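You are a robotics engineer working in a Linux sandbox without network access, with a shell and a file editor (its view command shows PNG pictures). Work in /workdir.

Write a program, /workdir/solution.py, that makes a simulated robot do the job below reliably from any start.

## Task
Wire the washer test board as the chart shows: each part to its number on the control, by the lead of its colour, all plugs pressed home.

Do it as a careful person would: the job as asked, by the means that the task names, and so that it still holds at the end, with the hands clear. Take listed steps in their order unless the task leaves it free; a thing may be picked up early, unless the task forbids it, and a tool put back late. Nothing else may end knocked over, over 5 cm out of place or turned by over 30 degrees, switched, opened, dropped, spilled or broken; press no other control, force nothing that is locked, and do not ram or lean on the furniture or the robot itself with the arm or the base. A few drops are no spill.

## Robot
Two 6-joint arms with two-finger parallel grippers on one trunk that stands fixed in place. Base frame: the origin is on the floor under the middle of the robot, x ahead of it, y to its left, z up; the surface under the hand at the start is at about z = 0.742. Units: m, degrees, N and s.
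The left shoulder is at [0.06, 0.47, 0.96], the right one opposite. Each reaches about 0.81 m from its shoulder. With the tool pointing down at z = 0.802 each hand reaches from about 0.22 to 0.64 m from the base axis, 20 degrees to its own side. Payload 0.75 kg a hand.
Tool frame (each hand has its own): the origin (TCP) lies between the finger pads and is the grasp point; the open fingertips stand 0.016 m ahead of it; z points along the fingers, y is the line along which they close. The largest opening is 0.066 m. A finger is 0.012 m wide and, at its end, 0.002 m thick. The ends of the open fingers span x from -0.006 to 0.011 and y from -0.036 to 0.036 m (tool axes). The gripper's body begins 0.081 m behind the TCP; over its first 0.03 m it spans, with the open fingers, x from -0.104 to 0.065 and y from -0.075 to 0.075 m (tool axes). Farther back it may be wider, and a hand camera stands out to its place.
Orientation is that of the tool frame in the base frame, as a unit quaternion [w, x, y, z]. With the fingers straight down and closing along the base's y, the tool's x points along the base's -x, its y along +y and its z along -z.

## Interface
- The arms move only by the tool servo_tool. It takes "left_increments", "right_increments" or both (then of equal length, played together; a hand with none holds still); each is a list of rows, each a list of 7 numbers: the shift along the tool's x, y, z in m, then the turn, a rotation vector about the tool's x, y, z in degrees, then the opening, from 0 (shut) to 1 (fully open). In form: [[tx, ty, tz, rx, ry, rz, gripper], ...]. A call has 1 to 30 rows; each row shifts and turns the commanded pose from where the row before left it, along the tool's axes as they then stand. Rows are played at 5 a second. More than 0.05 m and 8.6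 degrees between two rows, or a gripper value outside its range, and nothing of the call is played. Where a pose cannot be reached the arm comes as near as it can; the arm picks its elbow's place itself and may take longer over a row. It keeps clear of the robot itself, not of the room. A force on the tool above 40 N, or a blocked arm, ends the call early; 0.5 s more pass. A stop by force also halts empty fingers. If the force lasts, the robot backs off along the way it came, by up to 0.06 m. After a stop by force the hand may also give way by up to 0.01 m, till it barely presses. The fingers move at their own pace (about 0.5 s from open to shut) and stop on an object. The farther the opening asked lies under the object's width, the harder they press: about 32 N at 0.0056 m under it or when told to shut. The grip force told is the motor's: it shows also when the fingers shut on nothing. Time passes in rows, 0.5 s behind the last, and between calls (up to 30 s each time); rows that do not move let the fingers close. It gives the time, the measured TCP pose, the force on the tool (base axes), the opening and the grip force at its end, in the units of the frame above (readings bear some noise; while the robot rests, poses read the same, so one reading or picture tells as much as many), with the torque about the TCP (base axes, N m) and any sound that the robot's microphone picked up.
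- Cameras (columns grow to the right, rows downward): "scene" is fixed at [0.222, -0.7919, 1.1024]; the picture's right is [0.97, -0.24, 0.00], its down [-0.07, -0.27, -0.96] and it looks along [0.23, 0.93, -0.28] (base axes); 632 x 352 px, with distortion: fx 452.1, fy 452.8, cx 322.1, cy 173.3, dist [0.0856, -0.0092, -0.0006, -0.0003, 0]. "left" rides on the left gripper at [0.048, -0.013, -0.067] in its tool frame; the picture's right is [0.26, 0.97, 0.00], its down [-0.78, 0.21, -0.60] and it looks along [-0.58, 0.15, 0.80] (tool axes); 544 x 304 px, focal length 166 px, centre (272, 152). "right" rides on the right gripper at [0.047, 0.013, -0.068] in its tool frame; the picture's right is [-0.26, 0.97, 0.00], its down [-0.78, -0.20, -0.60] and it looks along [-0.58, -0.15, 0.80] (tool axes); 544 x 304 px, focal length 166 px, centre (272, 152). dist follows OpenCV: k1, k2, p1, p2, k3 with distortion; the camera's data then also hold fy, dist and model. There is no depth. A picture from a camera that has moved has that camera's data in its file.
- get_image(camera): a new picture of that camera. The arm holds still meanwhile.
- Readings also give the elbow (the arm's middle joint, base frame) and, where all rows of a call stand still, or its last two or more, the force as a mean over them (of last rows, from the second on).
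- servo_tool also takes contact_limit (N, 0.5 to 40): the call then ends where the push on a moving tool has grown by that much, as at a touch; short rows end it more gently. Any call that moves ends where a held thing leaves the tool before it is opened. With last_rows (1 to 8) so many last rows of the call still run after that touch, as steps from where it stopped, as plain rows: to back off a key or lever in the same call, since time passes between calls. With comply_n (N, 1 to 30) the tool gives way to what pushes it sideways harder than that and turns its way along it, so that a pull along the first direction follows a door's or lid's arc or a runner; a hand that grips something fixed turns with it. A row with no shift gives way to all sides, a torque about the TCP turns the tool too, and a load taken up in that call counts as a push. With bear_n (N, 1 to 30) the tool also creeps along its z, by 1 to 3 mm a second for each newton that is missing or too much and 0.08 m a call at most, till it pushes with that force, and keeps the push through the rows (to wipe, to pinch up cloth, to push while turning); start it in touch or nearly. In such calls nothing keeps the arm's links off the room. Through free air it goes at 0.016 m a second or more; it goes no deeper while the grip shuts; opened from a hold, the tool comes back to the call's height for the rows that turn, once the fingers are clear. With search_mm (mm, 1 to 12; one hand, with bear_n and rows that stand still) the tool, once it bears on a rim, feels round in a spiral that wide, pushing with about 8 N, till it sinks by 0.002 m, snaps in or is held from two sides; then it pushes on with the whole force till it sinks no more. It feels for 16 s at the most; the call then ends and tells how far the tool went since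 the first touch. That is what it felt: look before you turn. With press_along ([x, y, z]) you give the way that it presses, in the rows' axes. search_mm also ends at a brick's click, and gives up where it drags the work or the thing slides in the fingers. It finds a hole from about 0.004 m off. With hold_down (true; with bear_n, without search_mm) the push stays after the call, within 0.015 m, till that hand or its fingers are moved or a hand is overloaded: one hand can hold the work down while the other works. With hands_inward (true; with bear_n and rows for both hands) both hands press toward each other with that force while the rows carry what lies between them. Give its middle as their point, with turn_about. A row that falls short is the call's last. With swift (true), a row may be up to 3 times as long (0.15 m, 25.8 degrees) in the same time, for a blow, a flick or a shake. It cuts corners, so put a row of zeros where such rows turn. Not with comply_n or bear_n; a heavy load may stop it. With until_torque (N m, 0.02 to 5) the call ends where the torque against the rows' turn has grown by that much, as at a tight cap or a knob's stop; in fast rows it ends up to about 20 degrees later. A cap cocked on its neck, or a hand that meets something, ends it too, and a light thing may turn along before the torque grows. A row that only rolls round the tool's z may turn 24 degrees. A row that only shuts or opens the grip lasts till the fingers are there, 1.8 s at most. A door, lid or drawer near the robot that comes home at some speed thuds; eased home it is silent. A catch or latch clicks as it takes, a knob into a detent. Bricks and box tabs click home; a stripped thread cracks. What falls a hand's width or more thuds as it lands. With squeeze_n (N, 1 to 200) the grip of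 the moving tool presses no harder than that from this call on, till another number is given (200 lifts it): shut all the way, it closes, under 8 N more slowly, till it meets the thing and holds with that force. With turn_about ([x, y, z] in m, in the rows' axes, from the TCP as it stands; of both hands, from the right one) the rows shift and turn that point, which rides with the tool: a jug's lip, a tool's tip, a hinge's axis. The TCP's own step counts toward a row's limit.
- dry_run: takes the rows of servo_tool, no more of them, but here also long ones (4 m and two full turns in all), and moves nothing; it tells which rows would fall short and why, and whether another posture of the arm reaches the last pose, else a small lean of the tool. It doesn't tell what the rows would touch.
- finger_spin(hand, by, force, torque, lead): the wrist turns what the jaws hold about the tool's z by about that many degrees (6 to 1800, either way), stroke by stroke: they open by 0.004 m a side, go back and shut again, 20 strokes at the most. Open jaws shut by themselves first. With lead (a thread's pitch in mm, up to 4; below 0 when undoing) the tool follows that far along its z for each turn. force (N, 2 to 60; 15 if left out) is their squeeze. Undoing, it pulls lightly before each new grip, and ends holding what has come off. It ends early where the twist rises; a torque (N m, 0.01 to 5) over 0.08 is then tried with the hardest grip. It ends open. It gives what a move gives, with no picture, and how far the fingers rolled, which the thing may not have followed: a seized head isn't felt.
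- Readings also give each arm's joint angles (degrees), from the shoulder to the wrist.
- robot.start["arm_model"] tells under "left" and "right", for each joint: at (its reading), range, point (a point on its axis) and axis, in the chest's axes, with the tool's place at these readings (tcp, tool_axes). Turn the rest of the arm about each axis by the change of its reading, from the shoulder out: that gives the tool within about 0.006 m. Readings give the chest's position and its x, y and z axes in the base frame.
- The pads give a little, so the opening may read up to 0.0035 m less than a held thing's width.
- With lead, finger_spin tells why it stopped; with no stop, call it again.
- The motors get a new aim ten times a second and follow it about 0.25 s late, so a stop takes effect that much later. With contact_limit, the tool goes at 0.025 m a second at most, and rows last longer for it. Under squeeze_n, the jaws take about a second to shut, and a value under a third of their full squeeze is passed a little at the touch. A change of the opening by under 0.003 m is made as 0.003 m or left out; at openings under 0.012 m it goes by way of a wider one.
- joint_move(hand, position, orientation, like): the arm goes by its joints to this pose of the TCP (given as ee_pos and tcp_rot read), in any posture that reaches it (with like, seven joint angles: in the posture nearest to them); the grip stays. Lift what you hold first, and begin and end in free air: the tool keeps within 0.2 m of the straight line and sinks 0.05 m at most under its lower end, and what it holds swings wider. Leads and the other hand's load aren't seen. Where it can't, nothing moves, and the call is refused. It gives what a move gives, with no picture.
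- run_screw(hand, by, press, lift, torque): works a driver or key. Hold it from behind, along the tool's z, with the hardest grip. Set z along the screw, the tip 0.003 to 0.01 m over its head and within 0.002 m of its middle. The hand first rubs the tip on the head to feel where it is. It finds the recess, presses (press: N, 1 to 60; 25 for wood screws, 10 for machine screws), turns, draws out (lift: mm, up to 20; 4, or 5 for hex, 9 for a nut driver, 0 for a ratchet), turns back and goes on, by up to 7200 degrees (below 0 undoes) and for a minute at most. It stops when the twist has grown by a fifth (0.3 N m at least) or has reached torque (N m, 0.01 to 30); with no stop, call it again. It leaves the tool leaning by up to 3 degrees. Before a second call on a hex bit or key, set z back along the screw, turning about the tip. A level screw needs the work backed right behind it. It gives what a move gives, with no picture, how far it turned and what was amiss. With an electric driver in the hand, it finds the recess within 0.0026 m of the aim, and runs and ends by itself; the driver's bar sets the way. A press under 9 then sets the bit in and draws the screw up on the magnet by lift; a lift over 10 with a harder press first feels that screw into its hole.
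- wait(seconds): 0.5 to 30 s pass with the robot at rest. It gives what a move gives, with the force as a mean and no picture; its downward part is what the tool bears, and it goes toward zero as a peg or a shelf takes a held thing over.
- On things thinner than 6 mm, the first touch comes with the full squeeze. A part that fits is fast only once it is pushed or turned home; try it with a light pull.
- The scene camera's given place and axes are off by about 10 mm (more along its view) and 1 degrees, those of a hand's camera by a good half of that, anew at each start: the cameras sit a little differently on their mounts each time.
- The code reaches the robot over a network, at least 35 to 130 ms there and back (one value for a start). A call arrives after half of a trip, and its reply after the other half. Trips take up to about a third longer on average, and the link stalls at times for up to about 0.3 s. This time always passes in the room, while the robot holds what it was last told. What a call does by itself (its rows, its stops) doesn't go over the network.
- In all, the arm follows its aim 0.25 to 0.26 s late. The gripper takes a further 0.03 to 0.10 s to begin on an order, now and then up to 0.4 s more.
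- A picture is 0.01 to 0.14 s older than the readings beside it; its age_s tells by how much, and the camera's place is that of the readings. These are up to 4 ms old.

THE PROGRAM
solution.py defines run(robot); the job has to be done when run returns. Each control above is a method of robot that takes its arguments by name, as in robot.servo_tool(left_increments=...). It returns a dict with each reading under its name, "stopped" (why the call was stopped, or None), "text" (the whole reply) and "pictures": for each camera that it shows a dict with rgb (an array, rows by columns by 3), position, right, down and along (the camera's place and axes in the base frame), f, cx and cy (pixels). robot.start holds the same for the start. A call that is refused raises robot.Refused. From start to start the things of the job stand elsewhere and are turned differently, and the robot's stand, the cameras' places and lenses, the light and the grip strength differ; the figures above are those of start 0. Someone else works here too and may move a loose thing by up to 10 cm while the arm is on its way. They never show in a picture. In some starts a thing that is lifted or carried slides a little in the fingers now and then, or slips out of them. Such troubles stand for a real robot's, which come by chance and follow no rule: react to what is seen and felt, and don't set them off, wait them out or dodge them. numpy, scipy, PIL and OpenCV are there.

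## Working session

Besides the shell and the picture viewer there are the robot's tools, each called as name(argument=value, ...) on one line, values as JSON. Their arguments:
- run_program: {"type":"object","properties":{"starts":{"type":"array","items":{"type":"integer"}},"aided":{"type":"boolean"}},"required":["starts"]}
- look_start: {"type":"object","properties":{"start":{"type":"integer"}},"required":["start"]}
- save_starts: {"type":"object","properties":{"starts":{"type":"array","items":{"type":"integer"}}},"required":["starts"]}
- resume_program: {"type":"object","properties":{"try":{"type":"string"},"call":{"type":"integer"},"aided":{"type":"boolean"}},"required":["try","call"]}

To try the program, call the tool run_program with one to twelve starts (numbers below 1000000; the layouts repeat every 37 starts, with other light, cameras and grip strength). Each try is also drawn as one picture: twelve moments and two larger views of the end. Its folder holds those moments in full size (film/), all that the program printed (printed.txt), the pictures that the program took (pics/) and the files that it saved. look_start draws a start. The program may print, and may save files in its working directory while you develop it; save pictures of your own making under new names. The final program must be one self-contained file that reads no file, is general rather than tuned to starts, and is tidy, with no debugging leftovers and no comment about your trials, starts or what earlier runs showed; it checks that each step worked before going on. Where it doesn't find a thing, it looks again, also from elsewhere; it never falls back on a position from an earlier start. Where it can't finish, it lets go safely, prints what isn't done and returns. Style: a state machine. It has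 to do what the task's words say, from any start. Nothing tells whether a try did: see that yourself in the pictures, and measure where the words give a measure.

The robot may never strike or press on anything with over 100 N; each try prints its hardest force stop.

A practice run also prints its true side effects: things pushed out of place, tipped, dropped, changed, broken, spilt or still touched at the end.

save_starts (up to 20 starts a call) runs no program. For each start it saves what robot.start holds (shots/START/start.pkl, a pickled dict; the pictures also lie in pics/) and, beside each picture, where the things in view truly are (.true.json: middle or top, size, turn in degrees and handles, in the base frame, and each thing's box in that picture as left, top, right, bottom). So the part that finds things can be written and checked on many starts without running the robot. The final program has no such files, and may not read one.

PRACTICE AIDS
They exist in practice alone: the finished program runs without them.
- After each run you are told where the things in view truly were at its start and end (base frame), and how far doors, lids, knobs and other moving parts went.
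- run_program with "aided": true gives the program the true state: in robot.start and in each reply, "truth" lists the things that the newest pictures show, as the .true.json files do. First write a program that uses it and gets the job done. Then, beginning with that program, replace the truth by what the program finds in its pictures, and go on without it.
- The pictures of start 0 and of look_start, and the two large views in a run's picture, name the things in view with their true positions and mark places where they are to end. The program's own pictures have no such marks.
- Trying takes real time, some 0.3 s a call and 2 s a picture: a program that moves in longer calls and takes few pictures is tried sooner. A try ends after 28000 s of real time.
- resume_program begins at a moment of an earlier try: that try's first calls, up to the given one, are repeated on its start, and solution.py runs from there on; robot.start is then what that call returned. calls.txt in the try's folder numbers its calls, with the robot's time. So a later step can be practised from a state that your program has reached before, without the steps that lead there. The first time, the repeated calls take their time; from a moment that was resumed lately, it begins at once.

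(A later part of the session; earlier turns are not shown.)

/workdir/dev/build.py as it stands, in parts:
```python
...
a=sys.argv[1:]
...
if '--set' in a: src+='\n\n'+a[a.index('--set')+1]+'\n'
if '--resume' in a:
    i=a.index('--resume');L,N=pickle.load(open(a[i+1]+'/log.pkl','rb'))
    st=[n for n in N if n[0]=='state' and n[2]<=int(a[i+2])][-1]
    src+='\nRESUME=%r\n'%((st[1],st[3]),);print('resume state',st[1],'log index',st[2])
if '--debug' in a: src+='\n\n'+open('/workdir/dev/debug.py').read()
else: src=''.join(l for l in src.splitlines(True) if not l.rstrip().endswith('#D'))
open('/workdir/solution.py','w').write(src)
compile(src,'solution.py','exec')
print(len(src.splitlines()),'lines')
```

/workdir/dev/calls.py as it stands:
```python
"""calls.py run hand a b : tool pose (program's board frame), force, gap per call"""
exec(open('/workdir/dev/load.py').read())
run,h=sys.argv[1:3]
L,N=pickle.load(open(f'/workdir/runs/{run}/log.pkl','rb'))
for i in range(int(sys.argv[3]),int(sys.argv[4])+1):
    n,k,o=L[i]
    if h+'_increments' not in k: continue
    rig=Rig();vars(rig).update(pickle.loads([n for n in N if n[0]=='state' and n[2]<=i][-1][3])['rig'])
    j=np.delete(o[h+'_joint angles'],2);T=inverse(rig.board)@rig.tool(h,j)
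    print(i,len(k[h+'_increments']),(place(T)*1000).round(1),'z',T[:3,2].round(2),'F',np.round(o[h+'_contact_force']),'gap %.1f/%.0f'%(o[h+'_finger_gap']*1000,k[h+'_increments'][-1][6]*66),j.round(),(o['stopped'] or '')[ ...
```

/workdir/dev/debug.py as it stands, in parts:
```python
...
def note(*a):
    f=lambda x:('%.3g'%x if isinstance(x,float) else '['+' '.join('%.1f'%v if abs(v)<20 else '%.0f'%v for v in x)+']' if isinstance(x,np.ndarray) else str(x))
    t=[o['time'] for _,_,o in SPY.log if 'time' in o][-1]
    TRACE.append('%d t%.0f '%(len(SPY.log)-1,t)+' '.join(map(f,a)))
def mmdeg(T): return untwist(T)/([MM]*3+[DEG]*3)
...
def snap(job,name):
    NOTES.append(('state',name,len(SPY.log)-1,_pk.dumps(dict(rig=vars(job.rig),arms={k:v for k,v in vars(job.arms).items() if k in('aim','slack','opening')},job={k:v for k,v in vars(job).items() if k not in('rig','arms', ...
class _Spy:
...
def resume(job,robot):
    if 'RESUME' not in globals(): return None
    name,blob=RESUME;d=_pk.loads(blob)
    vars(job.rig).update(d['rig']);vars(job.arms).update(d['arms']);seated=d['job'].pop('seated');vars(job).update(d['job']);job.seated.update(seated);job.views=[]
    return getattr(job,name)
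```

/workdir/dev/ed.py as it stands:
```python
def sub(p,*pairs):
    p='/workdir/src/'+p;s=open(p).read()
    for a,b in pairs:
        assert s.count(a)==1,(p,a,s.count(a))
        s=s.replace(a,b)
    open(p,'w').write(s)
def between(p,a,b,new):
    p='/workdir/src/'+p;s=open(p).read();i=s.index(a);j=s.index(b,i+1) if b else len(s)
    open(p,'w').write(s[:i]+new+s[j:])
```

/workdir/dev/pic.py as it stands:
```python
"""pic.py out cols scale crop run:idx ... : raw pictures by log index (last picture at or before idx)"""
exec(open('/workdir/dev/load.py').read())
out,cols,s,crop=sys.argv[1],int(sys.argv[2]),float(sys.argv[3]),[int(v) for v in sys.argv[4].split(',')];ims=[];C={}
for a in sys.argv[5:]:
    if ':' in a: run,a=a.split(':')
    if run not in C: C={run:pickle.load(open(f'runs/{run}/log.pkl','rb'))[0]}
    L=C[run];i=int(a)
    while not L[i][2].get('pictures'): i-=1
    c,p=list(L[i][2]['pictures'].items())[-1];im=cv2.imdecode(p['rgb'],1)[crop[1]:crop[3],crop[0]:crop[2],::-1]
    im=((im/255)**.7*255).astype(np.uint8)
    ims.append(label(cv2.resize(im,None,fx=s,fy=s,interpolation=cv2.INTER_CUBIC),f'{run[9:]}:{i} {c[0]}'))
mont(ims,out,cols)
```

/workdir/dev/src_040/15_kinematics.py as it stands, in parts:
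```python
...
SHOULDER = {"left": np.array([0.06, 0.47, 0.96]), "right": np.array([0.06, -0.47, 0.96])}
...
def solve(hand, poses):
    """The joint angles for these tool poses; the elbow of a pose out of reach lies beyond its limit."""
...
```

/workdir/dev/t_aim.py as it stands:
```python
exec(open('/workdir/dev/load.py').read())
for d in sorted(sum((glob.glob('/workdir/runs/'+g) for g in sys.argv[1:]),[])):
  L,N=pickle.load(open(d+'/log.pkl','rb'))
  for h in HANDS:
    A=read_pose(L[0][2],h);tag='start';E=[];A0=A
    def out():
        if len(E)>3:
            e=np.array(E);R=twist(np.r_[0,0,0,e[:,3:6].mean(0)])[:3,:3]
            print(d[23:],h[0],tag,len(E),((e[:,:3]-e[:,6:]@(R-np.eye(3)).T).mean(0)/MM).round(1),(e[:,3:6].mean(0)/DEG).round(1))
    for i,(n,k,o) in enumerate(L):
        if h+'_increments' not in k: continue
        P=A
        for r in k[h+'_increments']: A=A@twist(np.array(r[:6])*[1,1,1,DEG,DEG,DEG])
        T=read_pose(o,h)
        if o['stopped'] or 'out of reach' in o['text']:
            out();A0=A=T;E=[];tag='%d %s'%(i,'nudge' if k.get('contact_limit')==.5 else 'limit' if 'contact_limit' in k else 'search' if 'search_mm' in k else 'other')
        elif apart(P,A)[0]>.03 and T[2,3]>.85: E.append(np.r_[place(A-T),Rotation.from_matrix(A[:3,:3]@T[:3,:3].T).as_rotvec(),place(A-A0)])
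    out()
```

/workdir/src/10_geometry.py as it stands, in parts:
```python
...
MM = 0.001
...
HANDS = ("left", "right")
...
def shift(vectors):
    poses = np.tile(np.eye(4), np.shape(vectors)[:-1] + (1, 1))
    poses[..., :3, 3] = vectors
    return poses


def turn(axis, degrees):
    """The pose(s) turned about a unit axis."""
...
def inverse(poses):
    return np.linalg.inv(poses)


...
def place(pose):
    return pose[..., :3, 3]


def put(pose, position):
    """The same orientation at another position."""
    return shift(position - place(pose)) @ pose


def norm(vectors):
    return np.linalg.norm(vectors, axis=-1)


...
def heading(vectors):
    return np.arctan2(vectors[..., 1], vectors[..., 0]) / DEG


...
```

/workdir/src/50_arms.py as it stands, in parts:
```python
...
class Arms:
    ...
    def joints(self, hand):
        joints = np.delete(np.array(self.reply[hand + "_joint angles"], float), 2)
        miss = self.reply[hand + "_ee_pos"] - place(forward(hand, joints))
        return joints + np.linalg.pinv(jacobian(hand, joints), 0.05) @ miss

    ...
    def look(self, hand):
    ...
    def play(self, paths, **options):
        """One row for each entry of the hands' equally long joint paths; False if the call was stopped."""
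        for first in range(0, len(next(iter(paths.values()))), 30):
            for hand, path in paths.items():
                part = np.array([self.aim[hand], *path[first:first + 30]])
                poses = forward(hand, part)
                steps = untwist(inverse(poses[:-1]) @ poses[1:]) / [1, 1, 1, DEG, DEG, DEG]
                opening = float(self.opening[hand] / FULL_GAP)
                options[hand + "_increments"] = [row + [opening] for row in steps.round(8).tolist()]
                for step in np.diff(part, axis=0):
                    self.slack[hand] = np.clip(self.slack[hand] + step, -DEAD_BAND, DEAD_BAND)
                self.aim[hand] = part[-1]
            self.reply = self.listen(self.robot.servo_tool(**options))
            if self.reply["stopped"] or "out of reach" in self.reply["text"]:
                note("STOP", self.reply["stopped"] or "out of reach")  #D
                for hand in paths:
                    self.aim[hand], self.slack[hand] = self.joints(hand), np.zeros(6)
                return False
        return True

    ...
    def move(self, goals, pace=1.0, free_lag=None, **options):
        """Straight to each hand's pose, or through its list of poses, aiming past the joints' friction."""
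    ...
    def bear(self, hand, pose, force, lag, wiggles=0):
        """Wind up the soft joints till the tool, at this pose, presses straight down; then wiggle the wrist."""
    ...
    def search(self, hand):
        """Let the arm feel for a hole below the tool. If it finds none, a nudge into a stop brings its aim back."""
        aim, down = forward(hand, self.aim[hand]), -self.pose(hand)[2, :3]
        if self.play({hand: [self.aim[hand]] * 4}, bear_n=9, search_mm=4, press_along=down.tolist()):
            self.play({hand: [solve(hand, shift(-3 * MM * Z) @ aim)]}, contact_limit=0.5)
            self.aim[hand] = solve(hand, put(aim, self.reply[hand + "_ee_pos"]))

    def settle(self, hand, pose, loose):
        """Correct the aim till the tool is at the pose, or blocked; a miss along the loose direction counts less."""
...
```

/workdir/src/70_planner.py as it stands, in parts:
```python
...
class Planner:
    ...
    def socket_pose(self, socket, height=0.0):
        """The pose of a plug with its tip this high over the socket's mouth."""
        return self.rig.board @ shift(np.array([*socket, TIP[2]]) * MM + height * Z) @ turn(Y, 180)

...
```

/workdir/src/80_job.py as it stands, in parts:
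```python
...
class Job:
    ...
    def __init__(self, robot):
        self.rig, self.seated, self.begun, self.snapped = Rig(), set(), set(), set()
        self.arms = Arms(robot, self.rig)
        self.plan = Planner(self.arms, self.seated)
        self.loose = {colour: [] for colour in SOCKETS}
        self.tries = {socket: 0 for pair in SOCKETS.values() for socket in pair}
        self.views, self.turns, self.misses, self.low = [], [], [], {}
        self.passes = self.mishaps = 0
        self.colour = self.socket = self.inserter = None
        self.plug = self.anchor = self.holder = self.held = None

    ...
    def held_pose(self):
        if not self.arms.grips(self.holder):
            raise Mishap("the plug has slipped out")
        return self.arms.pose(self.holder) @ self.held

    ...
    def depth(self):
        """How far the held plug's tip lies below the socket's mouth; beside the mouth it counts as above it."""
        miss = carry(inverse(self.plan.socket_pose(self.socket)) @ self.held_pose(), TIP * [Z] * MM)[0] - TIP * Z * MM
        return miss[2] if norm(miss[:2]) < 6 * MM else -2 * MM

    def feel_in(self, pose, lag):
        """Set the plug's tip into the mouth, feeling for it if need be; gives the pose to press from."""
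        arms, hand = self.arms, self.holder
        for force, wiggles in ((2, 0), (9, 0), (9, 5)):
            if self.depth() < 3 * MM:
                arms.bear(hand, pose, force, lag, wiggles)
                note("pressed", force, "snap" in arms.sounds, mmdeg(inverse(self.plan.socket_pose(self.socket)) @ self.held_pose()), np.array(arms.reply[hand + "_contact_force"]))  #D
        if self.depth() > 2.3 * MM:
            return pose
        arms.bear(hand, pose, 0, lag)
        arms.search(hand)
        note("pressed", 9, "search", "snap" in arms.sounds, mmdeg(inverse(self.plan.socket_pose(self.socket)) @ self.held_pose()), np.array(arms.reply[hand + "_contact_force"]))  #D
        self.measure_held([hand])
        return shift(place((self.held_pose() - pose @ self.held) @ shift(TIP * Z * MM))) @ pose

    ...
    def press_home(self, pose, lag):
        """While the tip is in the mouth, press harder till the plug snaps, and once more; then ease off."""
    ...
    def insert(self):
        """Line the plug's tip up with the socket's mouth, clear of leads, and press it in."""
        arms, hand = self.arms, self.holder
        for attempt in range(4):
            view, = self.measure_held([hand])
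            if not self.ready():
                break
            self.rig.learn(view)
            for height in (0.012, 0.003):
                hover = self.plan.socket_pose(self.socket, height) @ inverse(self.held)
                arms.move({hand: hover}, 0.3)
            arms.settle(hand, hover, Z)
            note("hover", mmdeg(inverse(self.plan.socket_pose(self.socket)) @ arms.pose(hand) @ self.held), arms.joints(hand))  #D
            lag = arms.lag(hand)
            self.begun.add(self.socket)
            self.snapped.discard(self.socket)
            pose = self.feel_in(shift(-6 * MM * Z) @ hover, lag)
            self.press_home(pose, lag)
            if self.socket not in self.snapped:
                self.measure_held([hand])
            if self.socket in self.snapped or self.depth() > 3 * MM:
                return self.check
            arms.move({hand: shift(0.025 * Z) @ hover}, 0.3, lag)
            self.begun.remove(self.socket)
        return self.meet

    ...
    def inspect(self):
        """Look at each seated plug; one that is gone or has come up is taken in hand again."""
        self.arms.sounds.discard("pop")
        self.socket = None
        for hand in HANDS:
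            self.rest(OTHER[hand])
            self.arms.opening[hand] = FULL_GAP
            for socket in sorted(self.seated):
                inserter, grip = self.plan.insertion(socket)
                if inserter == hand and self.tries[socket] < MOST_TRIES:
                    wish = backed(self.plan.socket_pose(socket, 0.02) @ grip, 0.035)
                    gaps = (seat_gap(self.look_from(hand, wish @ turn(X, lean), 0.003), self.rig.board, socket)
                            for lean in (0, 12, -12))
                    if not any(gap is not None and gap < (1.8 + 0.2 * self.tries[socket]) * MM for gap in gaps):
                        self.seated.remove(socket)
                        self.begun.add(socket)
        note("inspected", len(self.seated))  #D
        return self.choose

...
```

```bash
cd /workdir; sed -i "s/        if h+'_increments' not in k: continue/        if h+'_increments' not in k and not o.get('stopped'): continue/; s/for r in k\[h+'_increments'\]/for r in k.get(h+'_increments',[])/" dev/t_aim.py; python3 dev/t_aim.py 041_start13[38] 041_start128 041_start115 | grep " l " | cut -c1-70; grep -B2 snagged runs/041_start1{12,33}/trace.txt -h | cut -c1-130; python3 dev/calls.py 041_start112 right 208 220; python3 dev/calls.py 041_start133 left 905 921
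```

```text
115 l start 22 [-0.9 -0.2  1.2] [-0.7  0.2 -0.1]
115 l 264 other 6 [-0.7 -1.4 -0.6] [-0.4 -0.3 -0.1]
115 l 357 other 35 [-2.3 -0.6  2.4] [-0.8 -0.3  0. ]
115 l 672 search 31 [-0.2 -0.7  3.7] [ 0.1 -0.1 -0.1]
128 l start 25 [-1.   0.5  2.2] [ 0.1 -0.3 -0.1]
128 l 206 nudge 9 [-1.   0.3  1.4] [-0.7 -0.6 -0.2]
128 l 319 search 4 [-0.4  0.4  1.6] [-0.9 -0.1 -0.5]
128 l 485 other 17 [-1.4  0.7  0.6] [-0.6 -0.6 -0.2]
128 l 636 nudge 4 [-2.3  0.2  2.4] [-0.7 -0.7 -0.1]
128 l 700 nudge 4 [-2.  -0.9  0.9] [-0.6 -0.3  0.1]
128 l 776 nudge 9 [-1.1 -0.7  0.1] [-0.6 -0.3 -0. ]
128 l 900 other 16 [-1.4 -0.   1. ] [-0.8 -0.5 -0.1]
128 l 1020 nudge 10 [ 1.2 -0.3 -1.4] [ 0.3 -0.2 -0.1]
128 l 1099 other 5 [0.  0.  5.7] [-0.  -0.   0.5]
133 l start 19 [-1.2  0.9  3.3] [-0.2 -0.3 -0. ]
133 l 154 nudge 6 [-1.6 -0.   1.1] [-0.7 -0.5 -0. ]
133 l 205 nudge 4 [-3.5  0.7  2.9] [-1.  -0.2  0.2]
133 l 273 other 154 [-1.1 -1.1  2.8] [-0.5 -0.6  0.1]
133 l 917 limit 59 [-1.8  1.1 -2.1] [0.6 0.  0.1]
138 l start 18 [ -0.6  -2.6 -10.1] [-2.1  0.1 -0. ]
138 l 100 search 26 [-2.5 -0.4  0.7] [-0.7 -0.4 -0. ]
138 l 306 nudge 10 [-1.2  0.3  0.9] [-0.8 -0.5 -0.2]
138 l 445 nudge 25 [-0.6  1.   1.2] [-0.7 -0.4 -0.2]
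138 l 665 nudge 38 [-0.5  1.  -0. ] [ 0.5 -0.   0.1]
138 l 924 nudge 47 [-2.5  0.   1.5] [-0.6 -0.4 -0. ]
138 l 1216 other 31 [-2.3  0.4  0.7] [-0.5 -0.5  0. ]
362 t661 seat (134.7, 0) 0.089 0.669
364 t667 STOP stopped in row 7 (left hand): the force on the tool changed by as much as was asked; the commanded pose now lies on 
364 t667 snagged 0 0 0 0 [-11.9 -0.8 42]
365 t674 STOP stopped in row 13 (left hand): the force on the tool changed by as much as was asked; the commanded pose now lies on
365 t674 snagged 0.04 0 0 30 [23 -6.1 16.9]
366 t678 STOP stopped in row 12 (left hand): the force on the tool changed by as much as was asked; the commanded pose now lies on
366 t678 snagged 0 0.07 0 0 [-18.9 14.1 21]
367 t682 STOP stopped in row 6 (left hand): the force on the tool changed by as much as was asked; the commanded pose now lies on 
367 t682 snagged 0 -0.07 0 0 [9.0 -4.3 -0.4]
--
915 t1513 MISHAP find stopped in row 6 (left hand): the arm was blocked; the commanded pose is now the measured one
916 t1522 STOP stopped in row 21 (left hand): the force on the tool changed by as much as was asked; the commanded pose now lies o
916 t1522 snagged 0 -0.07 0 0 [-9.6 -26 0.4]
917 t1525 STOP stopped in row 10 (left hand): the force on the tool changed by as much as was asked; the commanded pose now lies o
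917 t1525 snagged 0.04 0 0 30 [-13.7 -26 1.3]
208 12 [128.8 -55.   31.8] z [ 0.6   0.39 -0.7 ] F [ 1. -0. 15.] gap 20.1/0 [41. 60. 49. -3. 26.  4.] 
209 13 [127.9 -56.2  28.1] z [ 0.59  0.38 -0.71] F [ 8.  6. 19.] gap 20.1/0 [41. 60. 49. -4. 26.  5.] 
210 13 [127.3 -55.7  28.6] z [ 0.59  0.38 -0.71] F [ 9.  7. 22.] gap 20.1/0 [41. 60. 49. -4. 27.  5.] 
211 12 [125.9 -57.5  25.5] z [ 0.58  0.37 -0.72] F [12. 12. 27.] gap 20.1/0 [41. 60. 49. -4. 28.  5.] 
212 18 [128.  -55.2  23.2] z [ 0.59  0.39 -0.71] F [-9. -7.  4.] gap 20.1/0 [41. 60. 49. -3. 25.  4.]  heard: snap
213 2 [131.6 -53.   28.5] z [ 0.61  0.4  -0.69] F [-2. -2.  1.] gap 32.1/32 [41. 60. 49. -4. 24.  5.] 
215 2 [131.6 -53.   28.5] z [ 0.61  0.4  -0.69] F [-1. -2.  0.] gap 32.1/32 [41. 60. 49. -4. 24.  5.] 
216 10 [129.7 -53.5 180.8] z [ 0.61  0.4  -0.68] F [-1. -1. -3.] gap 32.1/32 [41. 51. 39. -1. 44.  2.] 
217 9 [  51.5 -201.8  115.4] z [ 0.25 -0.06 -0.97] F [ 6.  6. -0.] gap 66.0/66 [ 37.  40.  61. -10.  69. -33.] 
219 4 [  67.9 -274.4  106.8] z [ 0.14  0.31 -0.94] F [ 9.  3. -1.] gap 66.0/66 [ 20.  36.  71.  19.  62. -59.] 
907 11 [180.4 100.5 111.8] z [-0.02 -0.23 -0.97] F [-13.   4.  -1.] gap 65.8/66 [ 22.  52.  38.   9.  82. -49.] 
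909 6 [133.4 147.3 107.9] z [ 0.06 -0.34 -0.94] F [ 9. -3. -0.] gap 65.8/66 [ 18.  31.  80.  16.  56. -63.] 
911 4 [101.3  80.3 116.2] z [ 0.25  0.05 -0.97] F [-7.  6. -0.] gap 65.8/66 [ 36.  34.  70. -16.  64. -32.] 
913 6 [ 51.8 -16.1  89.7] z [-0.11 -0.11 -0.99] F [-12.  31.  -8.] gap 64.6/66 [ 40.  51.  45.   6.  82. -30.] 
915 6 [ 23.4  10.9 101.8] z [ 0.12 -0.29 -0.95] F [-6.  5. -0.] gap 65.8/66 [ 41.  29.  84.   5.  48. -29.] stopped in row 6 
916 29 [119.6  25.1  29.8] z [ 0.41  0.05 -0.91] F [ 3. -4.  1.] gap 66.0/66 [ 42.  48.  64. -27.  53.  58.] stopped in row 21
917 19 [116.3  27.2  31.2] z [ 0.68  0.03 -0.74] F [-3.  3. -0.] gap 65.8/66 [ 46.  44.  80. -57.  41.  86.] stopped in row 10
918 25 [134.7  49.6 212.5] z [ 0.4   0.25 -0.88] F [ 1. -0.  1.] gap 65.8/66 [ 41.  51.  25. -30.  96.  90.] 
919 2 [135.1  49.3 212. ] z [ 0.4   0.25 -0.88] F [ 5. -4.  2.] gap 65.8/66 [ 41.  51.  25. -30.  95.  90.] 
920 4 [ 91.   43.5 253.2] z [ 0.37  0.29 -0.88] F [-4.  4. -1.] gap 65.8/66 [ 45.  52.  16. -32. 108.  87.] 
921 12 [-99.4 292.1 237.2] z [ 0.01 -0.02 -1.  ] F [ 3. -2.  2.] gap 65.8/66 [ 22. -20. 117.  -2.  79.  20.] 
```

```bash
cd /workdir; python3 dev/calls.py 041_start112 left 360 370; python3 dev/pic.py view/a.png 3 1 0,0,544,304 041_start133:910 912 914 041_start112:362 372 374
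```

```text
360 10 [129.5  -0.3  27. ] z [ 0.74  0.01 -0.67] F [-10.  10.   4.] gap 16.8/0 [ 47.  62.  47. -47.  51.  80.] 
361 2 [129.8  -3.1  27.3] z [ 0.75 -0.01 -0.67] F [-7.  6.  2.] gap 31.8/32 [ 47.  62.  47. -47.  50.  80.] 
363 2 [130.2  -2.7  28.1] z [ 0.75 -0.01 -0.66] F [-8.  8.  2.] gap 31.8/32 [ 47.  62.  47. -47.  50.  80.] 
364 10 [118.6  -2.3  70.3] z [ 0.71  0.02 -0.71] F [ 4. -3. -2.] gap 31.5/32 [ 47.  58.  45. -40.  57.  71.] stopped in row 7 
365 18 [153.  -10.8  44.8] z [ 0.95 -0.06 -0.3 ] F [ 1. -1. -1.] gap 31.5/32 [ 48.  65.  52. -86.  49. 108.] stopped in row 13
366 20 [113.1  13.   48.9] z [ 0.74 -0.06 -0.67] F [-6.  6.  1.] gap 31.5/32 [ 46.  52.  62. -50.  44.  83.] stopped in row 12
367 15 [138.9  -7.8  28.2] z [ 0.74 -0.02 -0.67] F [ 7. -7. -1.] gap 32.1/32 [ 46.  64.  42. -44.  51.  77.] stopped in row 6 
368 18 [125.   -2.7 197.8] z [ 0.82  0.12 -0.56] F [  8. -10.  -0.] gap 31.8/32 [ 50.  59.  24. -47.  74.  96.] 
369 13 [-129.9  353.5  235.6] z [ 0.01 -0.02 -1.  ] F [ 5. -1.  2.] gap 31.8/32 [ 18. -20. 118.   5.  81.  19.] 
```

View /workdir/view/a.png

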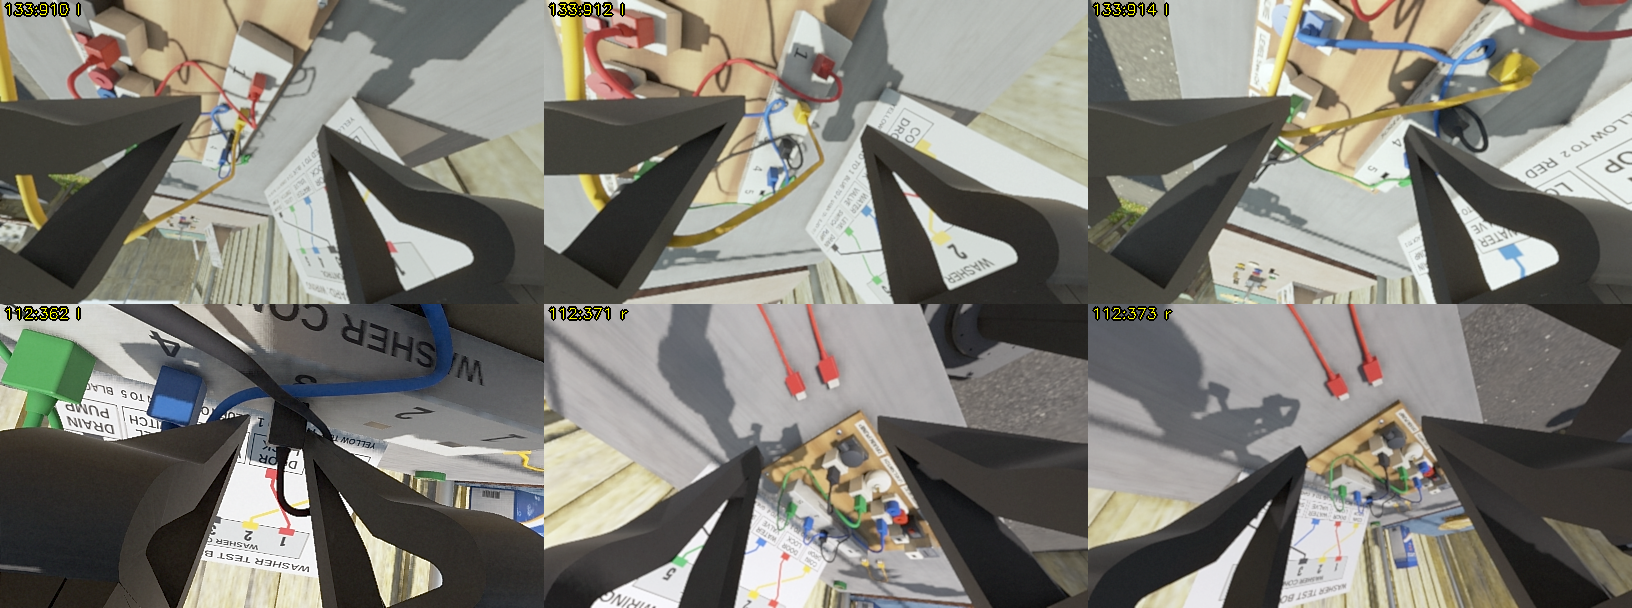

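```bash
cd /workdir; cat > /tmp/e.py <<'E'
exec(open('/workdir/dev/ed.py').read())
sub('50_arms.py',("                for hand in paths:\n                    self.aim","                for hand in HANDS:\n                    self.aim"),
("            self.aim[hand] = solve(hand, put(aim, self.reply[hand + \"_ee_pos\"]))\n",""))
between('80_job.py','    def feel_in','        arms.bear(hand, pose, 0, lag)','''    def skim(self, lag):
        """Set the tip down on a bare spot beside the mouth and run it across, pushing a lead out of the way."""
        arms, hand = self.arms, self.holder
        pose = self.plan.socket_pose(self.socket) @ inverse(self.held)
        for bearing in itertools.islice(self.bearings, 4):
            way = turn(Z, heading(place(pose) - SHOULDER[hand]) + bearing)[:3, 0]
            start = shift(-0.016 * way) @ pose
            arms.move({hand: shift(0.015 * Z) @ [arms.pose(hand), start]}, 0.3, lag)
            arms.bear(hand, shift(-2 * MM * Z) @ start, 1, lag)
            note("skim", bearing, mmdeg(inverse(self.plan.socket_pose(self.socket)) @ self.held_pose())[:3])  #D
            if arms.pose(hand)[2, 3] < pose[2, 3] + 1.5 * MM:
                break
        for length in (-0.008, 0.004, 0.018):
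            arms.move({hand: shift(length * way - MM * Z) @ pose}, 0.1, lag)
            note("   to", mmdeg(inverse(self.plan.socket_pose(self.socket)) @ self.held_pose())[:3])  #D
        arms.look(hand)  #D
        arms.move({hand: shift([0.015 * way + 2 * MM * Z, 2 * MM * Z]) @ pose}, 0.3, lag)

    def touch_down(self, lag):
        """Lower the tip onto the mouth, clearing leads away that it meets; gives the pose to press from and the lag."""
        arms, hand = self.arms, self.holder
        pose = self.plan.socket_pose(self.socket, -3 * MM) @ inverse(self.held)
        for attempt in range(4):
            if attempt:
                self.skim(lag)
            arms.settle(hand, shift((5 if attempt else 6) * MM * Z) @ pose, Z)
            note("hover", mmdeg(inverse(self.plan.socket_pose(self.socket)) @ arms.pose(hand) @ self.held), arms.joints(hand))  #D
            settled = arms.lag(hand)
            arms.bear(hand, pose, 2, settled)
            note("pressed", 2, "snap" in arms.sounds, mmdeg(inverse(self.plan.socket_pose(self.socket)) @ self.held_pose()), np.array(arms.reply[hand + "_contact_force"]))  #D
            arms.look(hand)  #D
            if self.depth() > -1.5 * MM:
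                break
        return pose, settled

    def feel_in(self, pose, lag):
        """Work the plug's tip into the mouth, feeling for it if need be; gives the pose to press from."""
        arms, hand = self.arms, self.holder
        for wiggles in (0, 5):
            if self.depth() < 3 * MM:
                arms.bear(hand, pose, 9, lag, wiggles)
                note("pressed", 9, "snap" in arms.sounds, mmdeg(inverse(self.plan.socket_pose(self.socket)) @ self.held_pose()), np.array(arms.reply[hand + "_contact_force"]))  #D
        if self.depth() > 2.3 * MM:
            return pose
''')
sub('80_job.py',("""            arms.settle(hand, hover, Z)
            note("hover", mmdeg(inverse(self.plan.socket_pose(self.socket)) @ arms.pose(hand) @ self.held), arms.joints(hand))  #D
            lag = arms.lag(hand)
""",""),
("""            for height in (0.012, 0.003):
                hover = self.plan.socket_pose(self.socket, height) @ inverse(self.held)
                arms.move({hand: hover}, 0.3)
""","""            above, near, hover = (self.plan.socket_pose(self.socket, height) @ inverse(self.held)
                                  for height in (0.028, 0.012, 0.003))
            arms.move({hand: near}, 0.3)
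            free_lag = arms.lag(hand)
            arms.move({hand: hover}, 0.3)
"""),
("""            pose = self.feel_in(shift(-6 * MM * Z) @ hover, lag)
            self.press_home(pose, lag)
""","""            pose, lag = self.touch_down(free_lag)
            self.press_home(self.feel_in(pose, lag), lag)
"""),
("arms.move({hand: shift(0.025 * Z) @ hover}, 0.3, lag)","arms.move({hand: above}, 0.3, free_lag)"),
("        self.passes = self.mishaps = 0\n        self.colour =","        self.bearings = itertools.cycle((0, 180, 90, -90))\n        self.passes = self.mishaps = 0\n        self.colour ="))
s=open('/workdir/dev/build.py').read()
i=s.index("if '--resume' in a:");j=s.index("if '--debug' in a")
s=s[:i]+'''if '--resume' in a:
    i=a.index('--resume');R=[]
    for run,idx in zip(a[i+1::2],a[i+2::2]):
        L,N=pickle.load(open(run+'/log.pkl','rb'))
        st=[n for n in N if n[0]=='state' and n[2]<=int(idx)][-1];o=[o for _,_,o in L[:st[2]+1] if 'left_ee_pos' in o][-1]
        R.append((list(o['left_ee_pos'])+list(o['right_ee_pos']),st[1],st[3]));print('resume state',run,st[1],'log index',st[2])
    src+='\\nRESUME=%r\\n'%(R,)
'''+s[j:]
open('/workdir/dev/build.py','w').write(s)
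s=open('/workdir/dev/debug.py').read()
s=s.replace("name,blob=RESUME;","_,name,blob=min(RESUME,key=lambda r:norm(np.r_[robot.start['left_ee_pos'],robot.start['right_ee_pos']]-r[0]));").replace("'plan','views')","'plan','views','bearings')")
open('/workdir/dev/debug.py','w').write(s)
E
python3 /tmp/e.py; python3 dev/build.py --debug --set 'Job.choose=Job.meet=lambda s:None;Job.report=lambda s:None' --resume runs/041_start115 168 runs/041_start128 196 runs/041_start133 146 runs/041_start138 285
```

```text
resume state runs/041_start115 insert log index 167
resume state runs/041_start128 insert log index 195
resume state runs/041_start133 insert log index 145
resume state runs/041_start138 insert log index 284
1656 lines
```

resume_program(try="041_start115", call=167, aided=true)

```text
start 115: the program ran to its end; ended at 334 s after 26 calls; force stops 0; side effects: none; picture: runs/042_start115/film.png
truly, at the start (base frame, m): yellow lead middle [0.625, 0.301, 0.75]; yellow plug middle [0.631, 0.196, 0.753], turned -164.0 degrees; yellow plug middle [0.677, 0.209, 0.753], turned -164.0 degrees; red lead middle [0.336, -0.324, 0.75]; red plug middle [0.331, -0.219, 0.753], turned -11.0 degrees; red plug middle [0.379, -0.228, 0.753], turned -11.0 degrees; blue lead middle [0.358, 0.382, 0.75]; blue plug middle [0.287, 0.303, 0.753], turned 151.0 degrees; blue plug middle [0.329, 0.28, 0.753], turned 151.0 degrees; green lead middle [0.558, -0.359, 0.75]; green plug middle [0.504, -0.268, 0.753], turned 18.0 degrees; green plug middle [0.55, -0.253, 0.753], turned 18.0 degrees; black lead middle [0.46, 0.38, 0.75]; black plug middle [0.404, 0.29, 0.753], turned 161.0 degrees; black plug middle [0.449, 0.275, 0.753], turned 161.0 degrees
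truly, at the end (base frame, m): yellow lead middle [0.625, 0.301, 0.75]; yellow plug middle [0.631, 0.196, 0.753], turned -164.0 degrees; yellow plug middle [0.677, 0.209, 0.753], turned -164.0 degrees; red lead middle [0.333, -0.324, 0.75]; red plug middle [0.331, -0.219, 0.753], turned -11.0 degrees; red plug middle [0.357, -0.226, 0.753], turned 1.0 degrees; blue lead middle [0.358, 0.382, 0.75]; blue plug middle [0.287, 0.303, 0.753], turned 151.0 degrees; blue plug middle [0.329, 0.28, 0.753], turned 151.0 degrees; green lead middle [0.518, -0.052, 0.825]; green plug middle [0.542, -0.075, 0.805], turned 92.0 degrees; green plug middle [0.408, -0.045, 0.805], turned 91.0 degrees; black lead middle [0.46, 0.38, 0.75]; black plug middle [0.404, 0.29, 0.753], turned 161.0 degrees; black plug middle [0.449, 0.275, 0.753], turned 161.0 degrees; wiring chart middle [0.797, -0.05, 0.88], turned -97.0 degrees
real 55 s, cpu 0 s, pics 5
```

resume_program(try="041_start128", call=195, aided=true)

```text
start 128: the program ran to its end; ended at 420 s after 33 calls; force stops 0; side effects: none; picture: runs/043_start128/film.png
truly, at the start (base frame, m): yellow lead middle [0.609, 0.254, 0.751]; yellow plug middle [0.604, 0.148, 0.754], turned -169.0 degrees; yellow plug middle [0.651, 0.157, 0.754], turned -169.0 degrees; red lead middle [0.4, -0.405, 0.752]; red plug middle [0.341, -0.315, 0.754], turned 19.0 degrees; red plug middle [0.388, -0.302, 0.754], turned 22.0 degrees; blue lead middle [0.386, 0.299, 0.751]; blue plug middle [0.347, 0.2, 0.754], turned 172.0 degrees; blue plug middle [0.395, 0.194, 0.754], turned 172.0 degrees; green lead middle [0.443, -0.446, 0.752]; green plug middle [0.471, -0.344, 0.755], turned -27.0 degrees; green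 plug middle [0.509, -0.365, 0.754], turned -26.0 degrees; black lead middle [0.524, 0.252, 0.751]; black plug middle [0.49, 0.152, 0.754], turned 174.0 degrees; black plug middle [0.537, 0.147, 0.754], turned 174.0 degrees
truly, at the end (base frame, m): yellow lead middle [0.609, 0.254, 0.751]; yellow plug middle [0.604, 0.148, 0.754], turned -169.0 degrees; yellow plug middle [0.651, 0.157, 0.754], turned -169.0 degrees; red lead middle [0.454, -0.22, 0.763]; red plug middle [0.385, -0.287, 0.755], turned -61.0 degrees; blue lead middle [0.552, -0.144, 0.818]; blue plug middle [0.553, -0.136, 0.806], turned -97.0 degrees; blue plug middle [0.504, -0.271, 0.765], turned 167.0 degrees; green lead middle [0.526, -0.152, 0.825]; green plug middle [0.547, -0.187, 0.806], turned 84.0 degrees; green plug middle [0.418, -0.14, 0.806], turned 84.0 degrees; black lead middle [0.524, 0.252, 0.751]; black plug middle [0.49, 0.152, 0.754], turned 174.0 degrees; black plug middle [0.537, 0.147, 0.754], turned 174.0 degrees; wiring chart middle [0.754, -0.182, 0.881], turned -116.0 degrees
real 145 s, cpu 1 s, pics 6
```

resume_program(try="041_start133", call=145, aided=true)

```text
start 133: the program ran to its end; ended at 368 s after 54 calls; force stops 0; side effects: none; picture: runs/044_start133/film.png
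truly, at the start (base frame, m): yellow lead middle [0.487, 0.471, 0.746]; yellow plug middle [0.526, 0.373, 0.748], turned -147.0 degrees; yellow plug middle [0.567, 0.4, 0.748], turned -142.0 degrees; red lead middle [0.416, -0.291, 0.744]; red plug middle [0.43, -0.187, 0.748], turned -21.0 degrees; red plug middle [0.475, -0.204, 0.748], turned -21.0 degrees; blue lead middle [0.261, 0.421, 0.744]; blue plug middle [0.314, 0.329, 0.748], turned -137.0 degrees; blue plug middle [0.349, 0.361, 0.748], turned -137.0 degrees; green lead middle [0.638, -0.241, 0.744]; green plug middle [0.626, -0.136, 0.748], turned -7.0 degrees; green plug middle [0.674, -0.142, 0.748], turned -7.0 degrees; black lead middle [0.459, 0.484, 0.746]; black plug middle [0.417, 0.386, 0.748], turned 168.0 degrees; black plug middle [0.458, 0.379, 0.748], turned 165.0 degrees
truly, at the end (base frame, m): yellow lead middle [0.487, 0.471, 0.746]; yellow plug middle [0.526, 0.373, 0.748], turned -147.0 degrees; yellow plug middle [0.567, 0.4, 0.748], turned -142.0 degrees; red lead middle [0.416, -0.291, 0.744]; red plug middle [0.43, -0.187, 0.748], turned -21.0 degrees; red plug middle [0.475, -0.204, 0.748], turned -21.0 degrees; blue lead middle [0.261, 0.421, 0.744]; blue plug middle [0.314, 0.329, 0.748], turned -137.0 degrees; blue plug middle [0.349, 0.361, 0.748], turned -137.0 degrees; green lead middle [0.541, 0.004, 0.811]; green plug middle [0.449, 0.03, 0.799], turned 97.0 degrees; green plug middle [0.587, 0.014, 0.8], turned 97.0 degrees; black lead middle [0.459, 0.484, 0.746]; black plug middle [0.417, 0.386, 0.748], turned 168.0 degrees; black plug middle [0.458, 0.379, 0.748], turned 165.0 degrees; wiring chart middle [0.832, 0.066, 0.874], turned -76.0 degrees
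real 160 s, cpu 1 s, pics 10
```

```bash
cd /workdir; for r in runs/04[234]_*; do echo $r; sed -E 's/ t[0-9]+ / /' $r/trace.txt | cut -c1-50; done
```

```text
runs/042_start115
1 held right 0.733 73.2 [5.9 13.9] 28.1 moved 0.06
4 hover [-1.0 -0.3 -3.6 0.2 0.0 0.2] [47 50 59 -27
5 pressed 2 False [-4.0 -0.3 -1.8 0.0 -0.8 -0.3] [
8 skim 0 [13.1 -10.7 0.3]
9    to [7.4 -5.4 0.2]
10    to [-2.6 2.7 0.0]
11    to [-14.1 11.0 -0.1]
16 hover [0.4 0.6 -1.9 -0.2 -0.0 -0.0] [47 50 60 -
17 pressed 2 False [0.6 0.1 1.2 -0.1 -0.1 -0.3] [0
19 pressed 9 False [0.9 -0.2 4.3 0.1 -0.2 -0.4] [2
20 pressed 13 True [0.8 -0.5 9.4 0.4 0.0 -0.1] [2.
21 pressed 18 True [0.6 -0.2 9.7 0.5 -0.1 -0.1] [1
24 seat (134.7, -104) 0.0581 0.649
runs/043_start128
1 held right 0.646 69.9 [5.9 15.0] 26.2 moved 0.03
6 hover [-0.6 0.4 -3.8 0.0 -0.2 0.0] [39 46 66 -22
7 pressed 2 False [-2.5 -0.5 -2.8 -0.1 -0.6 -0.2] 
10 skim 0 [10.9 -9.5 -0.1]
11    to [6.2 -3.9 -0.1]
12    to [-2.3 4.4 0.1]
13    to [-13.2 12.5 -0.0]
19 hover [-0.2 -0.5 -2.2 0.1 -0.2 -0.1] [39 46 66 
20 pressed 2 False [0.8 -1.6 0.0 0.2 -0.1 0.3] [-4
22 pressed 9 False [0.7 -1.6 0.0 0.2 -0.1 0.3] [0.
23 pressed 9 False [0.7 -1.6 -0.0 0.3 -0.2 0.2] [-
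25 STOP stopped in row 4 (right hand): it sank and
25 pressed 9 search False [-0.4 -0.1 7.9 -0.5 -0.9
26 held right 0.48 53.1 [6.4 13.4] 28.7 moved -0.1
27 pressed 13 True [0.8 -0.2 8.1 0.5 1.8 -0.1] [7.
28 pressed 18 True [0.7 -0.2 8.3 0.5 1.9 0.1] [2.7
31 seat (134.7, -52) 0.424 0.614
runs/044_start133
1 held right 0.693 75.1 [7.3 16.7] 46.6 moved 30.7
3 hover [-0.1 -0.6 -4.5 -0.2 -0.2 0.2] [43 58 52 -
4 pressed 2 False [3.0 4.4 0.4 -0.0 -0.2 -0.3] [-8
6 pressed 9 False [2.0 4.6 0.4 -0.1 0.1 -0.1] [1.3
7 pressed 9 False [1.6 4.7 0.5 0.1 0.0 -0.1] [-0.9
10 STOP stopped in row 1 (right hand): the force o
10 pressed 9 search False [-1.5 5.8 1.9 -2.0 -2.4 
11 held right 0.672 74.9 [7.0 14.8] 49.8 moved 29.
13 held right 0.729 80.9 [6.7 15.0] 50.6 moved 28.
15 held right 0.741 82.2 [6.8 15.0] 51.6 moved 28 
18 hover [-0.1 0.3 -4.0 -0.1 0.1 0.0] [44 57 57 -2
19 pressed 2 False [-1.1 1.8 -3.2 -0.3 -0.4 -0.2] 
22 skim 0 [15.5 -5.8 -3.4]
24 skim 180 [-13.8 8.1 0.6]
25    to [-6.9 5.0 0.3]
26    to [1.6 -1.8 0.6]
27    to [14.0 -9.6 0.2]
31 hover [-1.0 0.0 -3.5 0.1 -0.3 0.1] [44 57 57 -2
32 pressed 2 False [-0.4 0.1 1.8 -0.2 0.3 0.2] [-6
34 pressed 9 False [0.1 -0.1 3.2 0.3 0.0 0.2] [1.8
35 pressed 13 False [0.0 -0.3 5.2 0.4 0.5 0.3] [1.
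36 pressed 19 True [1.8 -1.0 9.1 0.7 1.0 0.7] [-0.
37 pressed 18 True [1.0 -0.4 9.9 0.9 0.4 0.5] [-2.
40 seat (134.7, -104) 2.79 0.752
45 shut right 20.2 [5.7 -1.0 13.2] 47.6 32.1
46 pressed 13 False [0.6 -0.3 5.5 0.5 0.4 0.0] [0.
47 pressed 19 False [1.7 -0.9 6.6 0.9 0.7 0.1] [7.
48 pressed 24 False [2.7 -1.8 8.2 1.3 1.3 0.1] [1.
49 pressed 28 False [4.9 -2.8 13.6 2.0 1.9 0.1] [0
52 seat (134.7, -104) -0.067 0.677
```

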